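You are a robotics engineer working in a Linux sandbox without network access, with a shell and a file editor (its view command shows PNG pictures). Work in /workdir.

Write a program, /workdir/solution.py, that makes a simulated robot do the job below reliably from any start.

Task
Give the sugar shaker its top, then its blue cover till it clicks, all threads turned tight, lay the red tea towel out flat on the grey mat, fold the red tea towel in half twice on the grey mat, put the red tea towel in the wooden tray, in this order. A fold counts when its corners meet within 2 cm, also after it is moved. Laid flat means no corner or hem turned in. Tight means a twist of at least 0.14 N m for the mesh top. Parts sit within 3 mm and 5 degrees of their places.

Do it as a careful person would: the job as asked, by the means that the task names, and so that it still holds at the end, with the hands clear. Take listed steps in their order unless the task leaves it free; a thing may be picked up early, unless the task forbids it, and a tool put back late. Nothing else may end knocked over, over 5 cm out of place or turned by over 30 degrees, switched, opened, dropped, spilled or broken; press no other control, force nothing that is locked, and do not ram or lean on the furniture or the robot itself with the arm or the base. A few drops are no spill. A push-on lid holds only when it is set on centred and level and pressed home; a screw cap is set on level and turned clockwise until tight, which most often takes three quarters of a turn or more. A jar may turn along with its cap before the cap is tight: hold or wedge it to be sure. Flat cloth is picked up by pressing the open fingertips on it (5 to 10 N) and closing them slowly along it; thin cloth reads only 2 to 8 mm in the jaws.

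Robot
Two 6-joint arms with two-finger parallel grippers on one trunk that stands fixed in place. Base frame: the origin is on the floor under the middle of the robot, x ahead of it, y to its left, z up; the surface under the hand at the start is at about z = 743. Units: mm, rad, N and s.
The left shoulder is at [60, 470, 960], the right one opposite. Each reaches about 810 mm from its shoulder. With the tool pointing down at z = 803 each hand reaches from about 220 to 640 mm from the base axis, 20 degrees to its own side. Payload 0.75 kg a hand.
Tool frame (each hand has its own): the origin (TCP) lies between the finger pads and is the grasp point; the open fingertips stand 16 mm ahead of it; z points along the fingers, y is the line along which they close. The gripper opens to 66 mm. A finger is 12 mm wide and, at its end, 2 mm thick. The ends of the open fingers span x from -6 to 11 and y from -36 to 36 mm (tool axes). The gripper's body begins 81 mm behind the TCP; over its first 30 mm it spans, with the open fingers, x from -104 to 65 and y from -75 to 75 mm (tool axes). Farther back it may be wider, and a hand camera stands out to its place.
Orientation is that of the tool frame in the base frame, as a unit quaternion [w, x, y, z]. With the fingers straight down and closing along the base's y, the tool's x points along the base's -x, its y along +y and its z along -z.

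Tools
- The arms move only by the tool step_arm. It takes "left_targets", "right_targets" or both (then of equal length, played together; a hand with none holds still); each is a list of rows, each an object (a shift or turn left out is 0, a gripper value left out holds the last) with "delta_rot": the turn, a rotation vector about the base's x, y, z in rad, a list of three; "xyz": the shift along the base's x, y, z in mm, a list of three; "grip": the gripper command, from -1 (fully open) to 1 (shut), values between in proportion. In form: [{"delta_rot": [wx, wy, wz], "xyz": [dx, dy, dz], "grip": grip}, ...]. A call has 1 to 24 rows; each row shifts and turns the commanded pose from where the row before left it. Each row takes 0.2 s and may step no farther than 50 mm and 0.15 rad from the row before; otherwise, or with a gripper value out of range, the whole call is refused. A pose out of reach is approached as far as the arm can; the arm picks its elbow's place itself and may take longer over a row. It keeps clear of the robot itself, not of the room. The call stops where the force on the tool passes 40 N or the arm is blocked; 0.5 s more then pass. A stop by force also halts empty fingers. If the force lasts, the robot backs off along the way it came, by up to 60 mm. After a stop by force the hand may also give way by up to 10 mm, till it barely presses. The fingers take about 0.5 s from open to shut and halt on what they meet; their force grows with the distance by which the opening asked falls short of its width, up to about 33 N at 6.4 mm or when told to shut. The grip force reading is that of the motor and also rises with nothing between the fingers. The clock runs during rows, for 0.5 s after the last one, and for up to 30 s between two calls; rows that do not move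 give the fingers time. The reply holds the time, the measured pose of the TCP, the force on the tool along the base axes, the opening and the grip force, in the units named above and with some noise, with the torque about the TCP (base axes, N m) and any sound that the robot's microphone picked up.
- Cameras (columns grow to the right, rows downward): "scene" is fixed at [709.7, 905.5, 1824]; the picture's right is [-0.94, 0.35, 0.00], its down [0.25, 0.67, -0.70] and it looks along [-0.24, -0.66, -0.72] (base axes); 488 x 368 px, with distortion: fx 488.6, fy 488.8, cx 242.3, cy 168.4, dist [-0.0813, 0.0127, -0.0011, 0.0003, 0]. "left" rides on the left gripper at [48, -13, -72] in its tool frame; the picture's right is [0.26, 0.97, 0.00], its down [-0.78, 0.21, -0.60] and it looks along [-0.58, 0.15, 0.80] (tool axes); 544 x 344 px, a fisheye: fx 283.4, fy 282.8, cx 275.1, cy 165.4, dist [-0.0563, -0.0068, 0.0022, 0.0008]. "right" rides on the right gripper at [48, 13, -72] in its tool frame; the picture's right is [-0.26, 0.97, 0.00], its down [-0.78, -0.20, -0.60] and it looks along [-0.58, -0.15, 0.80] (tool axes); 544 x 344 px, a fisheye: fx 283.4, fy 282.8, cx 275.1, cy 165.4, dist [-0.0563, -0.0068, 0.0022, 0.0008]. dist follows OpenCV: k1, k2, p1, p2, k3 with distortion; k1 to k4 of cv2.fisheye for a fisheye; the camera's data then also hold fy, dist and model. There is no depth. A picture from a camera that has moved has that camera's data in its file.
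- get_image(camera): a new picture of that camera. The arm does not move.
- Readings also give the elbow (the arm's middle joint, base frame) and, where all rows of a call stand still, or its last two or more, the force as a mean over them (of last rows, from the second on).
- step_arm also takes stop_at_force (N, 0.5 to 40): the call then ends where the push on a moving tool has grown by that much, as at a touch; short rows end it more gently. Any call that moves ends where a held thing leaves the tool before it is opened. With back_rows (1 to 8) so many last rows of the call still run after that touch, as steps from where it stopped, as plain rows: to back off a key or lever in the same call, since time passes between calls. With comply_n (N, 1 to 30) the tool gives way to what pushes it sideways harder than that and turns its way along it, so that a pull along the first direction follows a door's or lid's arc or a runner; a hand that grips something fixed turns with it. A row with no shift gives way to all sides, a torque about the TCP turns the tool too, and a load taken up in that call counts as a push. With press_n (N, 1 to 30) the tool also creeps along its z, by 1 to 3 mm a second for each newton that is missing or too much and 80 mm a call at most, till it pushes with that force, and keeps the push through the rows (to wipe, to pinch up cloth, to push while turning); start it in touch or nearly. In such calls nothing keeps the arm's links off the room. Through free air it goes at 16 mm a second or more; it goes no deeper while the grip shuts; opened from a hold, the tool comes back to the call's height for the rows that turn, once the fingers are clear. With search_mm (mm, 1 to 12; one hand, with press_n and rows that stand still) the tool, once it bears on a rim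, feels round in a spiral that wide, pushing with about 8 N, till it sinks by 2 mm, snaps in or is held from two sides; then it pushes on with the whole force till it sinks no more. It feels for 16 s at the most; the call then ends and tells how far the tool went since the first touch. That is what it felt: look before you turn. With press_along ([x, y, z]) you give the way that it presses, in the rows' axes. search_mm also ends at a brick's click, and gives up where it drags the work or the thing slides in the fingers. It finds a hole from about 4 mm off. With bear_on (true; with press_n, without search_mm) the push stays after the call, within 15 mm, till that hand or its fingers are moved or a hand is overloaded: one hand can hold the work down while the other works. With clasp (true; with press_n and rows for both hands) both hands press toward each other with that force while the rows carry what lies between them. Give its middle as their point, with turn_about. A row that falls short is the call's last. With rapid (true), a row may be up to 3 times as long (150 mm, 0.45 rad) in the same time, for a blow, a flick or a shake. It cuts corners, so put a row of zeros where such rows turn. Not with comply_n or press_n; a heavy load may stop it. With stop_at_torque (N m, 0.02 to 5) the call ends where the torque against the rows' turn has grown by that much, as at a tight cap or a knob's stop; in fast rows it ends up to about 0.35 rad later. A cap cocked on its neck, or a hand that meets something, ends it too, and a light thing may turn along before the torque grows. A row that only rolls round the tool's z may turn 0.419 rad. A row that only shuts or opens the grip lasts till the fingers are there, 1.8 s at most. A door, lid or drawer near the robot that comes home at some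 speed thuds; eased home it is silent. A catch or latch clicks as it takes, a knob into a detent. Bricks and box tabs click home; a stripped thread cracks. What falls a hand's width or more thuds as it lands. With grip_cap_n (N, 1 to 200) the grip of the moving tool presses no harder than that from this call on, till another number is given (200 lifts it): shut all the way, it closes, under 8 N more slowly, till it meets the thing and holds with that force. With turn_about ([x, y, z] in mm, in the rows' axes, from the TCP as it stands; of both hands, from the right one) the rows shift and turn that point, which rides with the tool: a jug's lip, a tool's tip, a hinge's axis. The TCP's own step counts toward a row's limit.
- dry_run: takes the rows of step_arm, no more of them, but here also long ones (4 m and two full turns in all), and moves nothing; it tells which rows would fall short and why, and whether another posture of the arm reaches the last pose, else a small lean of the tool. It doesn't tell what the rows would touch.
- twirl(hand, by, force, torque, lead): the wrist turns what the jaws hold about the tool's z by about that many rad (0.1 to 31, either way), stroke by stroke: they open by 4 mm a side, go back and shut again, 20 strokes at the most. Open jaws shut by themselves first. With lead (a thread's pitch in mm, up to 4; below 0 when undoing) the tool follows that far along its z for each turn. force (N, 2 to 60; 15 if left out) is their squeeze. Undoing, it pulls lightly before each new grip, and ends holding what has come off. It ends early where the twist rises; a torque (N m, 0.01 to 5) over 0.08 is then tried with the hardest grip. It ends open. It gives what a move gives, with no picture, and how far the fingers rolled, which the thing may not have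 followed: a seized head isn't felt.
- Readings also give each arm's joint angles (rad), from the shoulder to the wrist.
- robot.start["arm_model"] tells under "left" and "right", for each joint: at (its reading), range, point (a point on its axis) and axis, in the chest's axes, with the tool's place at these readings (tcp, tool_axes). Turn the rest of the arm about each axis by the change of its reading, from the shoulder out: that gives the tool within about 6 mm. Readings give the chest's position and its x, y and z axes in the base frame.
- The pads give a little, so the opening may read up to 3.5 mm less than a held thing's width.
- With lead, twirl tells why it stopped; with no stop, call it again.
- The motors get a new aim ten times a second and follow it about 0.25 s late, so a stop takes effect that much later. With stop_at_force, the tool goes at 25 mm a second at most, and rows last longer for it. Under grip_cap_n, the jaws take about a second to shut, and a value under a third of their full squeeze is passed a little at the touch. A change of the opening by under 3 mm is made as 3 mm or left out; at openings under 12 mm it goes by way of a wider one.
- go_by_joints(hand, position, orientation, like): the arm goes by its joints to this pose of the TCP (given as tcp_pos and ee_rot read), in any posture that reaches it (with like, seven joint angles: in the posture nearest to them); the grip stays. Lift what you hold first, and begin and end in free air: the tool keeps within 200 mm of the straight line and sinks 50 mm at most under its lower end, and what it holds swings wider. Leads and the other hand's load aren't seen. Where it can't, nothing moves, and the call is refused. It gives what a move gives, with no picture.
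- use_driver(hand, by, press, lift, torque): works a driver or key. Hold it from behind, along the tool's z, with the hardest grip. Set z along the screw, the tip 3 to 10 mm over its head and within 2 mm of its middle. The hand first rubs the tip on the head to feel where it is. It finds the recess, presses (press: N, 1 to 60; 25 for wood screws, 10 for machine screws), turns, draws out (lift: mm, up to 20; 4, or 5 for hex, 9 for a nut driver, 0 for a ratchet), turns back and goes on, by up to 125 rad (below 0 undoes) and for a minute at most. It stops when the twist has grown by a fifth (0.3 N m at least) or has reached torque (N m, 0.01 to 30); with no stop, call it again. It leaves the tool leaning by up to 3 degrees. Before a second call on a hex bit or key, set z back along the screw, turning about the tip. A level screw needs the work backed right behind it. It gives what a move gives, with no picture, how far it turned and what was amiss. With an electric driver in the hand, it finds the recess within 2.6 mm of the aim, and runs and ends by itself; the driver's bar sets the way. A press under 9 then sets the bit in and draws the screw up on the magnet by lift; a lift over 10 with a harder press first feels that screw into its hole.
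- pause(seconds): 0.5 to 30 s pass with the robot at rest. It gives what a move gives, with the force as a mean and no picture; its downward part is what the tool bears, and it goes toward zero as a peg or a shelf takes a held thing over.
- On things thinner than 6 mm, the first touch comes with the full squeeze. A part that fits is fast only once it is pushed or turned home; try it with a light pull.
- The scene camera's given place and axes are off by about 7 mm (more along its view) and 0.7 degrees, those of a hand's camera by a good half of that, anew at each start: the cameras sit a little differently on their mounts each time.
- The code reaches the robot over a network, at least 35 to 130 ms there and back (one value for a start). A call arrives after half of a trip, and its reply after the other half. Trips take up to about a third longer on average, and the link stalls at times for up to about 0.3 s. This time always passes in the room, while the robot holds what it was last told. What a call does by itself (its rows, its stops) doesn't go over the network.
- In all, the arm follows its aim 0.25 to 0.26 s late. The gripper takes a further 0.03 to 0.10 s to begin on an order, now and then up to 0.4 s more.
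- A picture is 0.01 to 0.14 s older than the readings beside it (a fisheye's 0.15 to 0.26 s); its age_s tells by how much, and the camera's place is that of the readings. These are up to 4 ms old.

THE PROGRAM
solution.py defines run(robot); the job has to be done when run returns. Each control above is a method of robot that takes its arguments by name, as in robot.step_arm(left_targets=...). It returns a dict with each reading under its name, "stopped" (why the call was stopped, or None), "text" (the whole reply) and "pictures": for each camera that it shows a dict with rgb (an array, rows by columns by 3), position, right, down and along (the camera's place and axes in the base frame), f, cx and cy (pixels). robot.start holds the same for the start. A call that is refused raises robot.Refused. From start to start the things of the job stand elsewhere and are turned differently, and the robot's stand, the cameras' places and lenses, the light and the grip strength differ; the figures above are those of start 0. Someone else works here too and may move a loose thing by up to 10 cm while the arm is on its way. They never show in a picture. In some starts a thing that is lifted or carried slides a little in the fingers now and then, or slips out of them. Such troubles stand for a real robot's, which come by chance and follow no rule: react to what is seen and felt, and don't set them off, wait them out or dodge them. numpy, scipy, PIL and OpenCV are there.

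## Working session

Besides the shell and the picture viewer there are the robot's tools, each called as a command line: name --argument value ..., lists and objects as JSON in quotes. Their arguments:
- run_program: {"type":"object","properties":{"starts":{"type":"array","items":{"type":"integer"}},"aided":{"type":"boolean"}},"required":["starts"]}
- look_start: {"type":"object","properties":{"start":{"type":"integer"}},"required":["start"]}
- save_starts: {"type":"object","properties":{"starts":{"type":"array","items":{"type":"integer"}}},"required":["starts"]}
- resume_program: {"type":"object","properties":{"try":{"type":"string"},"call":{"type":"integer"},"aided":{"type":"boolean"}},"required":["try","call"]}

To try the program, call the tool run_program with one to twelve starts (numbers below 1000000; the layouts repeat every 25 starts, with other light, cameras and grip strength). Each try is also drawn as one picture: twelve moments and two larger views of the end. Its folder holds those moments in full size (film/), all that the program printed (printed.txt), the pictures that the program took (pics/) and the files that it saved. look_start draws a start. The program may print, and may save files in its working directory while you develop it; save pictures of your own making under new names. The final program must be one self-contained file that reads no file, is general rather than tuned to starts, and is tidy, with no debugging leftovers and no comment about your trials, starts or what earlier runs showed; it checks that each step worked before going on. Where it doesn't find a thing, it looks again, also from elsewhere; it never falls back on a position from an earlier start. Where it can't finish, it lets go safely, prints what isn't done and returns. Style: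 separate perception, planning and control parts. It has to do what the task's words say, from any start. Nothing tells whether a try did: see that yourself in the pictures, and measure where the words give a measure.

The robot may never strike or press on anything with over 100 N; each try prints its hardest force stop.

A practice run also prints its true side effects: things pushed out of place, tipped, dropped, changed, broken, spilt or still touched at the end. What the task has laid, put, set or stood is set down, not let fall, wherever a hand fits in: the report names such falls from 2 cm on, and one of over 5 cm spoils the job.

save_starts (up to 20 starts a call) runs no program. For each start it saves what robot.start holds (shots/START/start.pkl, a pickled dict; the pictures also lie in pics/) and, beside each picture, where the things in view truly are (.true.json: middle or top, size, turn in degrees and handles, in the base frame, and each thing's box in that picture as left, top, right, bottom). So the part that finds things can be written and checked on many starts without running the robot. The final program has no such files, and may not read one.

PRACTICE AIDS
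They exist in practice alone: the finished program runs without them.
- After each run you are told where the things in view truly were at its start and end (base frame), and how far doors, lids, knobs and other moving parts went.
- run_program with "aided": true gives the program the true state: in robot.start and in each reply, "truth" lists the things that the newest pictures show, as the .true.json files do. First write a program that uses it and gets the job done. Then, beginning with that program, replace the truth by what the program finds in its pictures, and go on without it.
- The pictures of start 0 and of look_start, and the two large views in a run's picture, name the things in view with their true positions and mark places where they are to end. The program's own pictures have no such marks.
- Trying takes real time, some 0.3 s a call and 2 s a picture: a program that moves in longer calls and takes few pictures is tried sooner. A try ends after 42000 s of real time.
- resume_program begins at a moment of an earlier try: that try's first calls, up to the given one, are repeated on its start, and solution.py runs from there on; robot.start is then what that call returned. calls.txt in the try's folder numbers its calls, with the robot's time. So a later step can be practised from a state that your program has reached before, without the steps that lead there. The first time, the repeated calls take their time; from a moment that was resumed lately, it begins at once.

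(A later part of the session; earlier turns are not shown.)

```bash
cd /workdir && cat src/00_head.py src/50_control.py
```

```text
"""Assemble the sugar shaker, then spread, fold and put away the red tea towel."""
import collections
import copy
import itertools

import cv2
import numpy as np
from scipy.optimize import least_squares
from scipy.spatial.transform import Rotation

HANDS = ("left", "right")
SIDE = {"left": 1.0, "right": -1.0}
AHEAD, LEFT, UP = np.eye(3)

# Sizes of the things and heights of the surfaces, in mm.
TABLE_Z = 740.0
MAT_Z = 743.0
MAT_SIZE = np.array([350.0, 480.0])
TABLE_AREA = (220.0, 860.0, -720.0, 700.0)
TOWEL_SIZE = np.array([280.0, 410.0])
TRAY_SIZE = np.array([280.0, 220.0])
TRAY_FLOOR_Z = 745.0
TRAY_RIM_Z = 765.0

# The hand, in the tool's frame: the point between the fingertips, one finger from its inner face outward,
# and balls (centre and radius) that enclose the whole.
TIP = np.array([3.0, 0.0, 15.0])
FINGER_HULL = np.array([[-3, -1, 15], [10, -1, 15], [10, 3, 15], [-3, 3, 15], [-10, -1, -60], [22, -1, -55],
                        [24, 14, -25], [28, 26, -45], [30, 29, -70], [-10, -1, -80]], float)
HAND_BALLS = np.array([[0, 25, -5, 28], [0, -25, -5, 28], [0, 35, -45, 38], [0, -35, -45, 38], [0, 45, -95, 48],
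                       [0, -45, -95, 48], [-75, 0, -105, 52], [50, 0, -85, 42], [0, 0, -150, 60]], float)


class Failure(Exception):
    """A step could not be finished."""


# ======================================================================================
# Geometry
# ======================================================================================

def turn(vector):
    return cv2.Rodrigues(np.asarray(vector, float))[0]


def turn_vector(matrix):
    return Rotation.from_matrix(matrix).as_rotvec()


def unit(vector):
    vector = np.asarray(vector, float)
    return vector / np.maximum(np.linalg.norm(vector, axis=-1, keepdims=True), 1e-9)


def length(vector):
    return np.linalg.norm(vector, axis=-1)


def heading(vector):
    return float(np.arctan2(vector[1], vector[0]))


def level_direction(angle):
    return np.array([np.cos(angle), np.sin(angle), 0.0])


def wrap(angle):
    return (angle + np.pi) % (2 * np.pi) - np.pi


def at_height(point, z):
    return np.array([point[0], point[1], z], float)


def frame(position, axes=np.eye(3)):
    pose = np.eye(4)
    pose[:3, :3] = axes
    pose[:3, 3] = position
    return pose


def inverse(pose):
    return frame(-pose[:3, :3].T @ pose[:3, 3], pose[:3, :3].T)


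def carry(pose, points):
    return np.asarray(points, float) @ pose[:3, :3].T + pose[:3, 3]


def shifted(pose, shift):
    return frame(pose[:3, 3] + shift, pose[:3, :3])


def blend(start, end, share):
    axes = turn(share * turn_vector(end[:3, :3] @ start[:3, :3].T)) @ start[:3, :3]
    return frame(start[:3, 3] + share * (end[:3, 3] - start[:3, 3]), axes)


def pose_gap(start, end):
    """Distance and angle between two poses."""
    return length(end[:3, 3] - start[:3, 3]), length(turn_vector(end[:3, :3] @ start[:3, :3].T))


def tool_pose(position, azimuth, lean=0.0, roll=0.0):
    """The fingers point down, lean toward the azimuth and close across it."""
    axes = turn(azimuth * UP) @ turn([0, -lean, 0]) @ np.diag([-1.0, 1.0, -1.0]) @ turn(roll * UP)
    return frame(position, axes)


def tip_pose(tip, axes):
    """The pose with these axes that puts the fingertips at a point."""
    return frame(np.asarray(tip, float) - axes[:3, :3] @ TIP, axes[:3, :3])


def other(hand):
    return HANDS[1 - HANDS.index(hand)]


class Chain:
    """Kinematics of one arm."""

    JOINTS = [0, 1, 3, 4, 5, 6]
    STRAIGHTEST_ELBOW = 0.45

    def __init__(self, model, chest):
        self.home = np.array(model["at"])[self.JOINTS]
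        self.points = np.array(model["point"])[self.JOINTS] + chest
        self.axes = unit(np.array(model["axis"])[self.JOINTS])
        self.limits = np.array(model["range"])[self.JOINTS].T
        self.limits[0, 2] = self.STRAIGHTEST_ELBOW
        tool_axes = Rotation.from_matrix(np.array(model["tool_axes"]).T).as_matrix()
        self.tool = frame(np.array(model["tcp"]) + chest, tool_axes)
        self.shoulder = self.points[1]

    def links(self, joints):
        """The tool's pose and, for each joint, its axis and a point on it."""
        pose, axes, points = np.eye(4), [], []
        for axis, point, angle in zip(self.axes, self.points, joints - self.home):
            axes.append(pose[:3, :3] @ axis)
            points.append(carry(pose, point))
            rotation = turn(axis * angle)
            pose = pose @ frame(point - rotation @ point, rotation)
        return pose @ self.tool, np.array(axes), np.array(points)

    def pose(self, joints):
        return self.links(joints)[0]

    def solve(self, goal, joints):
        """Joint angles near the given ones that reach the goal, and the miss in mm."""
        for _ in range(40):
            pose, axes, points = self.links(joints)
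            error = np.r_[goal[:3, 3] - pose[:3, 3], 200 * turn_vector(goal[:3, :3] @ pose[:3, :3].T)]
            if length(error) < 0.05:
                break
            jacobian = np.hstack([np.cross(axes, pose[:3, 3] - points), 200 * axes])
            step = np.linalg.solve(jacobian @ jacobian.T + 25 * np.eye(6), jacobian @ error)
            joints = np.clip(joints + step * min(1.0, 0.4 / np.abs(step).max()), *self.limits)
        return joints, length(error)


# ======================================================================================
# Control
# ======================================================================================

OPEN, SHUT = -1.0, 1.0
FULL_OPENING = 66.0
ROW_TIME = 0.2
PRESS_LEAD = 10.0


def grip_for(opening):
    return float(np.clip(1 - 2 * opening / FULL_OPENING, OPEN, SHUT))


def read_pose(reply, hand):
    w, x, y, z = reply[hand + "_ee_rot"]
    return frame(reply[hand + "_tcp_pos"], Rotation.from_quat([x, y, z, w]).as_matrix())


class Arm:
    """One arm: its true pose, and commands that make up for its joints' friction and sag."""

    def __init__(self, hand, calibration):
        self.hand, self.calibration, self.chain = hand, calibration, calibration.chains[hand]
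        self.lead = np.zeros(6)
        self.joints = None
        self.hold = None

    def read(self, reply):
        self.joints = np.array(reply[self.hand + "_joint angles"])[Chain.JOINTS]
        self.reading = read_pose(reply, self.hand)
        self.opening = reply[self.hand + "_grip_width"]
        self.force = np.array(reply[self.hand + "_wrist_force"])
        self.moment = np.array(reply[self.hand + "_moment"])

    @property
    def pose(self):
        return self.calibration.correction(self.hand, self.joints) @ self.reading

    @property
    def position(self):
        return self.pose[:3, 3]

    @property
    def tip(self):
        return carry(self.pose, TIP)

    def balls(self):
        """Centres and radii of balls that together enclose the arm."""
        joints = self.chain.links(self.joints + self.calibration.offsets[self.hand])[2]
        links = np.vstack([np.linspace(joints[1], joints[2], 7), np.linspace(joints[2], joints[4], 7)])
        return (np.vstack([links, carry(self.pose, HAND_BALLS[:, :3])]),
                np.r_[np.full(7, 65.0), np.full(7, 50.0), HAND_BALLS[:, 3]])

    def bearing(self, point):
        """The direction from this arm's shoulder to a point."""
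        return heading(np.asarray(point)[:2] - self.chain.shoulder[:2])

    def distance(self, point):
        return length(np.asarray(point)[:2] - self.chain.shoulder[:2])

    def joints_for(self, goal):
        """Joint angles for a pose in the usual posture, and the miss in mm."""
        waist = self.chain.home[0] + self.chain.axes[0, 2] * wrap(self.bearing(goal[:3, 3])
                                                                  - self.bearing(self.chain.points[4]))
        return self.chain.solve(goal, np.array([waist, 0.4, 1.5, 0.0, 1.1, 0.0]))

    def reaches(self, goal):
        joints, miss = self.joints_for(goal)
        return miss < 0.5 and joints[1] < 1.14 and joints[2] > 0.6 and abs(joints[5]) < 2.9

    def leaned(self, tip, axes):
        """The pose with the fingertips at a point, leaned outward from these axes as far as the reach asks."""
        hinge = np.cross(level_direction(self.bearing(tip)), UP)
        for lean in np.arange(0.0, 1.7, 0.05):
            pose = tip_pose(tip, turn(hinge * lean) @ axes[:3, :3])
            if self.reaches(pose):
                return pose
        raise Failure(f"a place is out of the {self.hand} arm's reach")

    def friction_and_sag(self, joints):
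        radius = self.distance(self.chain.links(joints)[2][4])
        return (np.array([0.0025, 0.008 + 2.3e-5 * radius, 0.007, 0.0015, 0.003, 0.002]),
                np.array([0.0, 0.004 - 3.7e-5 * radius, -0.005, 0.0, 0.0, 0.0]))

    def rebase(self, push):
        """Notes that the robot has set its commanded pose this far beyond the measured one."""
        command = self.chain.solve(shifted(self.chain.pose(self.joints), push), self.joints)[0]
        self.lead = command - self.joints - self.friction_and_sag(self.joints)[1]

    def rows(self, poses):
        """The shifts and turns, one for each pose, that take the tool through these true poses."""
        offsets = self.calibration.offsets[self.hand]
        joints, lead = self.joints, self.lead
        aim = self.chain.pose(joints + lead + self.friction_and_sag(joints)[1])
        steps = []
        for pose in poses:
            wanted = self.chain.solve(pose, joints + offsets)[0] - offsets
            friction, sag = self.friction_and_sag(wanted)
            lead = np.clip(lead + (wanted - joints) * np.maximum(friction / 0.002, 1.0), -friction, friction)
            command = self.chain.pose(wanted + lead + sag)
            steps.append(np.r_[command[:3, 3] - aim[:3, 3], turn_vector(command[:3, :3] @ aim[:3, :3].T)])
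            joints, aim = wanted, command
        self.plan = (self.joints, joints, lead)
        return np.array(steps)

    def review(self):
        """Updates the joints' lead after the planned rows have run."""
        before, wanted, lead = self.plan
        friction = self.friction_and_sag(wanted)[0]
        moved = self.joints - before
        sliding = (np.abs(moved) > 0.004) & (moved * lead > 0)
        self.lead = np.where(sliding, np.sign(lead) * friction,
                             np.clip(lead + wanted - self.joints, -friction, friction))


class Rig:
    """Both arms and the cameras, in true base coordinates."""

    def __init__(self, robot):
        self.robot, start = robot, robot.start
        chest = np.array(start["chest position"])
        chains = {hand: Chain(start["arm_model"][hand], chest) for hand in HANDS}
        seats = {hand: inverse(read_pose(start, hand)) @ Camera(start["pictures"][hand]).pose for hand in HANDS}
        self.calibration = Calibration(chains, seats)
        self.arms = {hand: Arm(hand, self.calibration) for hand in HANDS}
        self.steady = True
        self.sounds = []
        self.note(start)

    def note(self, reply):
        self.reply = reply
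        self.sounds += [line for line in reply.get("text", "").splitlines() if line.startswith("heard")]
        for arm in self.arms.values():
            arm.read(reply)
        return reply

    def pause(self, seconds=0.5):
        self.steady = True
        return self.note(self.robot.pause(seconds=seconds))

    def shot(self, name):
        """An uncorrected picture with the joint angles that go with it."""
        if not self.steady:
            self.pause()
        camera = Camera(self.robot.get_image(camera=name)["pictures"][name])
        if name == "scene":
            return name, camera, None
        camera.mask_fingers(camera.pose @ inverse(self.calibration.seat(name)), self.arms[name].opening)
        return name, camera, self.arms[name].joints

    def look(self, name, hide_arms=True):
        camera = self.calibration.corrected(*self.shot(name))
        for hand in HANDS:
            if hide_arms and hand != name:
                camera.mask_balls(*self.arms[hand].balls())
        return camera

    def send(self, rows, **options):
        """Plays rows (lists of dicts by hand) in as many calls as needed; ends at a stop."""
        count = len(next(iter(rows.values())))
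        self.steady = False
        for first in range(0, count, 24):
            targets = {hand + "_targets": part[first:first + 24] for hand, part in rows.items()}
            reply = self.note(self.robot.step_arm(**targets, **options))
            if reply["stopped"]:
                break
        for arm in (self.arms[hand] for hand in rows):
            if reply["stopped"]:
                arm.rebase(np.zeros(3))
            elif "press_n" in options:
                arm.rebase(PRESS_LEAD * unit(options.get("press_along", arm.reading[:3, 2])))
        return reply

    def move(self, goals, speed=200.0, grip=None, rest=0, **options):
        """Moves hands in straight lines to a pose each, or through equally long lists of poses."""
        routes = {hand: [self.arms[hand].pose] + (goal if isinstance(goal, list) else [goal])
                  for hand, goal in goals.items()}
        poses = {hand: [] for hand in routes}
        for leg in range(1, len(next(iter(routes.values())))):
            gaps = np.array([pose_gap(route[leg - 1], route[leg]) for route in routes.values()]).max(0)
            count = max(1, int(np.ceil(max(gaps[0] / (speed * ROW_TIME), gaps[1] / min(0.13, speed / 600)) - 0.1)))
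            for hand, route in routes.items():
                poses[hand] += [blend(route[leg - 1], route[leg], (k + 1) / count) for k in range(count)]
        steps = {hand: self.arms[hand].rows(part) for hand, part in poses.items()}
        sizes = np.max([np.maximum(length(part[:, :3]) / 49.0, length(part[:, 3:]) / 0.147)
                        for part in steps.values()], axis=0)
        rows = {hand: [] for hand in steps}
        for hand, part in steps.items():
            for step, pieces in zip(part, np.maximum(np.ceil(sizes), 1).astype(int)):
                rows[hand] += [{"xyz": (step[:3] / pieces).tolist(), "delta_rot": (step[3:] / pieces).tolist()}] * pieces
            rows[hand] += [{"xyz": [0.0, 0.0, 0.0]}] * rest
            if grip is not None:
                rows[hand] = [dict(row, grip=grip) for row in rows[hand]]
        reply = self.send(rows, **options)
        for hand in routes:
            if not reply["stopped"] and "press_n" not in options:
                self.arms[hand].review()
        self.steady = rest >= 2 and not reply["stopped"]
        return reply

    def settle(self, goals, tolerance=1.5, speed=200.0, grip=None):
        """Moves hands to poses and corrects what is left of the way; gives the largest miss in mm."""
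        for attempt in range(4):
            self.move(goals, speed=speed if attempt == 0 else 50.0, grip=grip, rest=2)
            gaps = {hand: pose_gap(self.arms[hand].pose, goal[-1] if isinstance(goal, list) else goal)
                    for hand, goal in goals.items()}
            misses = {hand: max(gap[0], 100 * gap[1]) for hand, gap in gaps.items()}
            goals = {hand: goal[-1] if isinstance(goal, list) else goal
                     for hand, goal in goals.items() if misses[hand] > tolerance}
            if not goals:
                break
        return max(misses.values())

    def roll(self, hand, angle, step=0.4, **options):
        """Turns a tool about its own axis; positive is clockwise as the hand sees it."""
        count = max(1, int(np.ceil(abs(angle) / step)))
        row = {"delta_rot": (self.arms[hand].reading[:3, 2] * angle / count).tolist()}
        return self.send({hand: [row] * count}, **options)

    def untangle(self, hand, pose):
        """Takes an arm in free air to a pose by its joints, which restores the usual posture."""
        arm = self.arms[hand]
        x, y, z, w = Rotation.from_matrix(pose[:3, :3]).as_quat()
        like = np.insert(arm.joints_for(pose)[0], 2, 0.0)
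        self.note(self.robot.go_by_joints(hand=hand, position=pose[:3, 3].tolist(), orientation=[w, x, y, z],
                                          like=like.tolist()))
        self.steady = False
        arm.rebase(np.zeros(3))

    def hold_still(self, hands, grips, **options):
        """Rows without a shift, one for each grip value (None keeps the grip)."""
        rows = [{"xyz": [0.0, 0.0, 0.0]} if grip is None else {"grip": grip} for grip in grips]
        return self.send({hand: rows for hand in hands}, **options)
```

```bash
cd /workdir && cat src/20_cloth_vision.py src/60_setup.py src/68_cloth.py
```

```text
# ======================================================================================
# Perception: the towel
# ======================================================================================

def redness(camera):
    """How far each pixel's hue lies toward the towel's red; about 0 for the table, the mat and the wood."""
    red, green, blue = np.log(cv2.GaussianBlur(camera.rgb, (0, 0), 0.7) + 10.0).transpose(2, 0, 1)
    hue = red + blue - 2 * green
    plain = (np.abs(hue) < 0.09) & (green > np.log(80.0))
    hue = hue - (np.median(hue[plain]) if plain.any() else 0.0)
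    return np.where((red > green + 0.05) & (red > np.log(45.0)), hue, 0.0).astype(np.float32)


Corner = collections.namedtuple("Corner", "tip inward bluntness")


class ClothMap:
    """The towel's footprint; nearer cameras count far more."""

    STEP = 1.5

    def __init__(self, cameras, z=MAT_Z + 2):
        self.grid = Grid(TABLE_AREA, self.STEP)
        points = np.dstack([self.grid.xy, np.full(self.grid.xy.shape[:2], z)])
        votes = np.zeros(points.shape[:2])
        for camera in cameras:
            pixels, nearness = camera.project(points), (200 / length(points - camera.position)) ** 6
            valid, hue = camera.sees(pixels), sample(redness(camera), pixels)
            red = cv2.morphologyEx((hue > 0.1).astype(np.uint8), cv2.MORPH_OPEN, disc(1)) & valid
            cloth = cv2.morphologyEx(red, cv2.MORPH_CLOSE, disc(7))
            votes += cv2.erode(valid.astype(np.uint8), disc(3)) * nearness * (2.0 * cloth - 1)
        contours = cv2.findContours((votes > 0).astype(np.uint8), cv2.RETR_EXTERNAL, cv2.CHAIN_APPROX_NONE)[0]
        if not contours:
            raise Failure("the red towel is not in sight")
        contour = max(contours, key=cv2.contourArea)
        self.mask = cv2.drawContours(np.zeros(votes.shape, np.uint8), [contour], 0, 1, -1)
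        beside_bare = cv2.dilate((votes < 0).astype(np.uint8), disc(2))[contour[:, 0, 1], contour[:, 0, 0]] > 0
        self.outline = self.grid.place(contour[beside_bare, 0])
        self.area = self.mask.sum() * self.STEP ** 2
        self.depths = cv2.distanceTransform(self.mask, cv2.DIST_L2, 5) * self.STEP

    @property
    def centre(self):
        return self.grid.xy[self.mask > 0].mean(0)

    def depth(self, points):
        """How far inside the footprint these points lie."""
        return sample(self.depths, self.grid.cell(points))

    def dent(self, place, size):
        """How far the outline reaches into a rectangle at the most."""
        inside = np.abs((self.outline - place[:2, 3]) @ place[:2, :2])
        return np.min(size / 2 - inside, axis=1).max()

    def corner(self, near, inward, within=70.0):
        """The outline's tip near a point, the direction that halves it, and its gap to where its hems would meet."""
        close = self.outline[length(self.outline - near[:2]) < within]
        if len(close) < 20:
            raise Failure("a corner of the towel is not where it was expected")
        inward, bluntness = unit(inward[:2]), within
        for _ in range(3):
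            reach = close @ inward
            tip = close[reach < reach.min() + 2].mean(0)
            offsets = self.outline - tip
            ring, side = np.abs(length(offsets) - 50) < 25, offsets @ [-inward[1], inward[0]]
            hems = [offsets[ring & (sign * side > 0)].astype(np.float32) for sign in (1, -1)]
            if min(map(len, hems)) < 10:
                break
            lines = np.array([cv2.fitLine(hem, cv2.DIST_HUBER, 0, 0.01, 0.01).reshape(2, 2) for hem in hems])
            along = lines[:, 0] * np.sign(np.sum(lines[:, 0] * lines[:, 1], 1))[:, None]
            normals = along[:, ::-1] * [1, -1]
            meeting = np.linalg.lstsq(normals, np.sum(normals * lines[:, 1], 1), rcond=None)[0]
            inward, bluntness = unit(along.sum(0) + 0.01 * inward), length(offsets - meeting).min()
        return Corner(tip, inward, bluntness)

    def corners(self):
        """The four corners, by end (1 is far from the robot, -1 near) and by the hand on whose side they lie."""
        box = cv2.boxPoints(cv2.minAreaRect(self.grid.xy[self.mask > 0].astype(np.float32)))
        corners = {}
        for end, hand in itertools.product((1, -1), HANDS):
            index = np.argmax((box - box.mean(0)) @ [end / np.ptp(box[:, 0]), SIDE[hand] / np.ptp(box[:, 1])])
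            sides = unit(box[[index - 1, index - 3]] - box[index])
            corners[end, hand] = self.corner(box[index], sides.sum(0), 90.0)
        return corners


def fit_rectangle(corners, size):
    """The frame of the rectangle of this size that fits four corners best, and how far each lies off its place."""
    tips = np.array([at_height(corner.tip, MAT_Z) for corner in corners.values()])
    ideal = np.array([[end * size[0] / 2, SIDE[hand] * size[1] / 2, 0.0] for end, hand in corners])
    place = frame(tips.mean(0), turn(np.arctan2(np.cross(ideal, tips)[:, 2].sum(), np.sum(ideal * tips)) * UP))
    return place, dict(zip(corners, length(carry(place, ideal) - tips)))


def side_lengths(corners):
    """Of four corners: the lengths of the two sides that lead away from the robot, and of the two others."""
    return (np.array([length(corners[1, hand].tip - corners[-1, hand].tip) for hand in HANDS]),
            np.array([length(corners[end, "left"].tip - corners[end, "right"].tip) for end in (1, -1)]))


def stripes_along(camera, start, end, inward):
    """The share of the pattern's contrast, in a band inside a hem, that stays the same along that hem."""
    shade, best = np.log(camera.rgb[..., 1] + 10), 0.0
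    for slant in np.linspace(-12, 12, 7):
        line = np.linspace(start - slant * inward, end + slant * inward, 60)
        band = line[:, None] + np.arange(8.0, 66.0, 2.0)[:, None] * inward
        pixels = camera.project(np.dstack([band, np.full(band.shape[:2], MAT_Z + 5)]))
        values, valid = sample(shade, pixels), camera.sees(pixels)
        if valid.mean() > 0.5:
            values = (values - values[valid].mean()) * valid
            best = max(best, np.var(values.mean(0)) / (np.var(values) + 1e-9) / valid.mean())
    return best


def lowest_tip(camera, grip):
    """A guess at the lowest point of the towel that hangs from the grip and its width just above, or None."""
    step, across = 1.5, unit(np.cross(grip - camera.position, UP))
    drop, side = np.meshgrid(np.arange(0.0, grip[2] - MAT_Z, step), np.arange(-180.0, 180.0, step), indexing="ij")
    points = grip + side[..., None] * across - drop[..., None] * UP
    pixels = camera.project(points)
    valid = camera.sees(pixels)
    red = cv2.morphologyEx((valid & (sample(redness(camera), pixels) > 0.1)).astype(np.uint8), cv2.MORPH_OPEN,
                           np.ones((3, 1), np.uint8))
    _, labels, stats, _ = cv2.connectedComponentsWithStats(cv2.morphologyEx(red, cv2.MORPH_CLOSE, disc(5)))
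    towel = (labels > 0) & (stats[labels, cv2.CC_STAT_AREA] > 400)
    if not towel.any():
        return None
    rows, columns = np.nonzero(towel)
    row, column = rows.max(), int(np.median(columns[rows >= rows.max() - 1]))
    if row + 5 > len(valid) or not valid[row:row + 5, max(column - 4, 0):column + 5].all():
        return None
    _, parts = cv2.connectedComponents(towel[max(row - 17, 0):row + 1].astype(np.uint8))
    own = parts[-1][towel[row]][0]
    return points[row, column], step * np.sum(parts[0] == own)


def meeting_point(eyes, guesses):
    """The point nearest to the lines of sight from the eyes through the guesses, as low as the lowest line passes."""
    eyes, guesses = np.array(eyes), np.array(guesses)
    rays, distances = unit(guesses - eyes), length(guesses - eyes)
    weights = (np.eye(3) - 0.999 * rays[:, :, None] * rays[:, None]) / distances[:, None, None] ** 2
    point = np.linalg.solve(weights.sum(0), np.einsum("nij,nj->i", weights, guesses))
    return at_height(point, np.min(eyes[:, 2] + rays[:, 2] * length(point - eyes)))


def sheet_heading(headings, widths):
    """The heading of an upright sheet that looks this wide along these headings."""
    candidates = np.radians(np.arange(0.0, 180.0, 3.0))
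    shown = np.abs(np.sin(np.array(headings) - candidates[:, None]))
    return candidates[np.argmax(shown @ widths / length(shown))]


# ======================================================================================
# Perception: the tray
# ======================================================================================

def spot_tray(cameras, step):
    """The frame of the middle of the tray's floor, with x along its length, or None."""
    grid = Grid(TABLE_AREA, step)
    votes = np.zeros(grid.xy.shape[:2])
    for camera in cameras:
        colours, valid = grid.view(camera, TRAY_RIM_Z)
        red, green, blue = np.log((colours + 5) / table_white(camera)).transpose(2, 0, 1)
        wood = (green - blue > 0.15) & (red - green > 0.05) & (red - green < 1.5 * (green - blue)) & (red > -1.5)
        votes += valid * (2.0 * wood - 1)
    votes = np.clip(votes, -1, 1)
    x, y, angle, score = best_rectangle(grid, votes, -votes, TRAY_SIZE, 15.0, np.radians(np.arange(-44, 45, 2)))
    return frame([x, y, TRAY_FLOOR_Z], turn(angle * UP)) if score > 0.4 else None

# ======================================================================================
# Planning: getting ready
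# ======================================================================================

TRAVEL_Z = 960.0
CAMERA_LEAN = 0.64


def rest_pose(hand):
    return tool_pose([340.0, SIDE[hand] * 600.0, 1020.0], SIDE[hand] * 0.3)


def viewing_pose(rig, hand, eye, target, azimuth):
    """The tool pose that puts its camera at the eye, aimed at the target, with the fingers toward the azimuth."""
    along = unit(np.asarray(target, float) - eye)
    right = unit(np.cross(level_direction(azimuth), along))
    camera = frame(eye, np.array([right, np.cross(along, right), along]).T)
    return camera @ inverse(rig.calibration.seats[hand])


def facing(hand, tip, lean, inward=np.pi / 2):
    """A pose in which the hand points from its own side toward the other hand's."""
    return tip_pose(tip, tool_pose(np.zeros(3), -SIDE[hand] * inward, lean))


def nearest_hand(rig, point):
    return min(HANDS, key=lambda hand: rig.arms[hand].distance(point))


def overlooking(rig, hand, target, height, swing=0.0, ahead=0.3):
    """A pose for a picture of a place on the table; the camera aims past it by a share of its height."""
    arm = rig.arms[hand]
    azimuth = arm.bearing(target) + swing
    target = at_height(target, MAT_Z)
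    for setback in (0.35, 0.6, 0.9, 1.3):
        eye = target + height * (UP - setback * level_direction(azimuth))
        pose = viewing_pose(rig, hand, eye, target + ahead * height * level_direction(azimuth), azimuth)
        if arm.reaches(pose):
            break
    return pose


def look_down(rig, targets, height, swing=0.0, ahead=0.3):
    """Pictures from above of one place for each hand."""
    rig.move({hand: overlooking(rig, hand, target, height, swing, ahead) for hand, target in targets.items()},
             grip=OPEN, rest=3)
    return [rig.look(hand) for hand in targets]


def rise(rig, hands, z=TRAVEL_Z - 40):
    """Lifts hands to a height, drawing them back where the reach asks, and unwinds their wrists."""
    lifts = {}
    for hand in hands:
        arm = rig.arms[hand]
        lift = shifted(arm.pose, UP * max(z - arm.position[2], 0))
        while arm.chain.solve(lift, arm.joints)[1] > 0.5 and arm.distance(lift[:3, 3]) > 500:
            lift = shifted(lift, -15 * level_direction(arm.bearing(lift[:3, 3])))
        lifts[hand] = lift
    if any(pose_gap(lifts[hand], rig.arms[hand].pose)[0] > 5 for hand in hands):
        rig.move(lifts, speed=200.0)
    for hand in hands:
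        if abs(rig.arms[hand].joints[5]) > 1.6 and abs(rig.arms[hand].joints[3]) < 0.8:
            rig.roll(hand, -rig.arms[hand].joints[5])


def retire(rig, hands):
    """Lifts hands and takes them out to their sides, in the usual posture."""
    hands = [hand for hand in hands if pose_gap(rig.arms[hand].pose, rest_pose(hand))[0] > 25]
    if hands:
        rise(rig, hands)
        rig.move({hand: rest_pose(hand) for hand in hands}, speed=240.0)
    for hand in hands:
        if abs(rig.arms[hand].joints[3]) > 1.5 or pose_gap(rig.arms[hand].pose, rest_pose(hand))[1] > 0.3:
            rig.untangle(hand, rest_pose(hand))


def calibrate(rig):
    """Finds the mat and calibrates the arms and cameras on it."""
    calibration = rig.calibration
    retire(rig, HANDS)
    shots = [rig.shot("scene")]
    calibration.mat = find_mat([shots[0][1]])
    if calibration.mat is None:
        rig.move({hand: tool_pose([330.0, SIDE[hand] * 260.0, 1080.0], -SIDE[hand] * 1.1) for hand in HANDS}, rest=2)
        calibration.mat = find_mat([rig.shot(hand)[1] for hand in HANDS])
    if calibration.mat is None:
        raise Failure("the grey mat was not found")
    centre = at_height(calibration.mat, MAT_Z)
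    stations = [(0, 330, 330, 0.0), (-170, 290, 250, 0.5), (-220, 170, 330, 0.0), (-150, 170, 210, -0.5),
                (-70, 210, 320, -0.6), (-40, 240, 200, 0.0), (20, 300, 250, 0.4)]
    for x, y, z, twist in stations:
        goals = {}
        for hand in HANDS:
            eye = centre + [x, SIDE[hand] * (y + 20), z]
            target = centre + [0.2 * x, 0.2 * SIDE[hand] * y, 0]
            goals[hand] = viewing_pose(rig, hand, eye, target, heading(target - eye) + SIDE[hand] * twist)
        rig.move(goals, speed=240.0, rest=3)
        shots += [rig.shot(hand) for hand in HANDS]
    agreeing = np.array(calibration.fit(shots))
    if min(np.median(agreeing[1::2]), np.median(agreeing[2::2])) < 20:
        raise Failure("the hand cameras could not be calibrated on the mat")


# ======================================================================================
# Planning: handling cloth
# ======================================================================================

PINCH_FORCE = 7.0
THINNEST_GRIP = 0.8
DOWN = [0.0, 0.0, -1.0]


def holds_cloth(arm):
    return THINNEST_GRIP < arm.opening < 25.0


def through(*stations):
    return {hand: [station[hand] for station in stations] for hand in stations[0]}


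def pinch_pose(arm, point, closing):
    """Both fingertips on the table round a point, closing along a heading; None if out of reach."""
    azimuth = min(closing + np.pi / 2, closing - np.pi / 2, key=lambda angle: abs(wrap(angle - arm.bearing(point))))
    for lean in np.arange(0.0, 0.85, 0.05):
        pose = tip_pose(at_height(point, MAT_Z + 2), tool_pose(np.zeros(3), azimuth, lean))
        if arm.reaches(pose) and arm.reaches(shifted(pose, 50 * UP)):
            return pose
    return None


def pinch_inside(cloth, arm, opening):
    """The pinch nearest to the middle of the towel that has both fingertips well on the cloth."""
    closing = arm.bearing(cloth.centre) + np.pi / 2
    offsets = np.mgrid[-90:91:3.0, -90:91:3.0].reshape(2, -1).T
    pads = np.array(list(itertools.product((-opening / 2, 0, opening / 2), (-4, 4))))
    depth = cloth.depth(cloth.centre + offsets[:, None] + pads @ turn(closing * UP)[:2, :2].T).min(1)
    return pinch_pose(arm, cloth.centre + offsets[np.argmin(length(offsets) + 5 * np.clip(12 - depth, 0, None))], closing)


def slide_fingers(rig, shifts, start, end, force, count=10):
    """Changes the opening slowly while the fingertips press down and each hand makes its shift."""
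    openings = np.linspace(start, end, count + 1)[1:]
    rig.send({hand: [{"xyz": (shift / count + 0.001 * UP).tolist(), "grip": grip_for(opening)} for opening in openings]
              + [{"xyz": [0.0, 0.0, 0.0]}] * 2 for hand, shift in shifts.items()}, press_n=force, press_along=DOWN)


def pinch(rig, poses, opening, force=PINCH_FORCE, shifts=None):
    """Presses the open fingertips on the cloth and closes them slowly along it."""
    hands = list(poses)
    if any(pose is None for pose in poses.values()):
        raise Failure("the towel lies out of reach")
    rig.move({hand: shifted(pose, 50 * UP) for hand, pose in poses.items()}, grip=grip_for(opening))
    rig.settle({hand: shifted(pose, 15 * UP) for hand, pose in poses.items()}, tolerance=2.5, speed=120.0)
    rig.move(poses, speed=60.0)
    rig.hold_still(hands, [None] * 3, press_n=force, press_along=DOWN)
    slide_fingers(rig, shifts or dict.fromkeys(hands, np.zeros(3)), opening, 0.0, force)
    rig.hold_still(hands, [grip_for(max(rig.arms[hand].opening for hand in hands) + 4), SHUT, None])
    if not all(holds_cloth(rig.arms[hand]) for hand in hands):
        raise Failure("the fingers closed without the towel")


def carry_cloth(rig, goals, holding, speed=170.0, **options):
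    """A move that fails if one of the holding hands loses the towel."""
    reply = rig.move(goals, speed=speed, **options)
    if not all(holds_cloth(rig.arms[hand]) for hand in holding):
        raise Failure("the towel slipped out of the fingers")
    if reply["stopped"]:
        rig.move({hand: goal[-1] if isinstance(goal, list) else goal for hand, goal in goals.items()}, speed=speed)


def lifted(rig, hands, height):
    return {hand: rig.arms[hand].leaned(rig.arms[hand].tip + height * UP, rig.arms[hand].pose) for hand in hands}


def let_go(rig, hands, opening):
    rig.hold_still(hands, [grip_for(opening)])
    rig.move(lifted(rig, hands, 80.0), speed=120.0)
```

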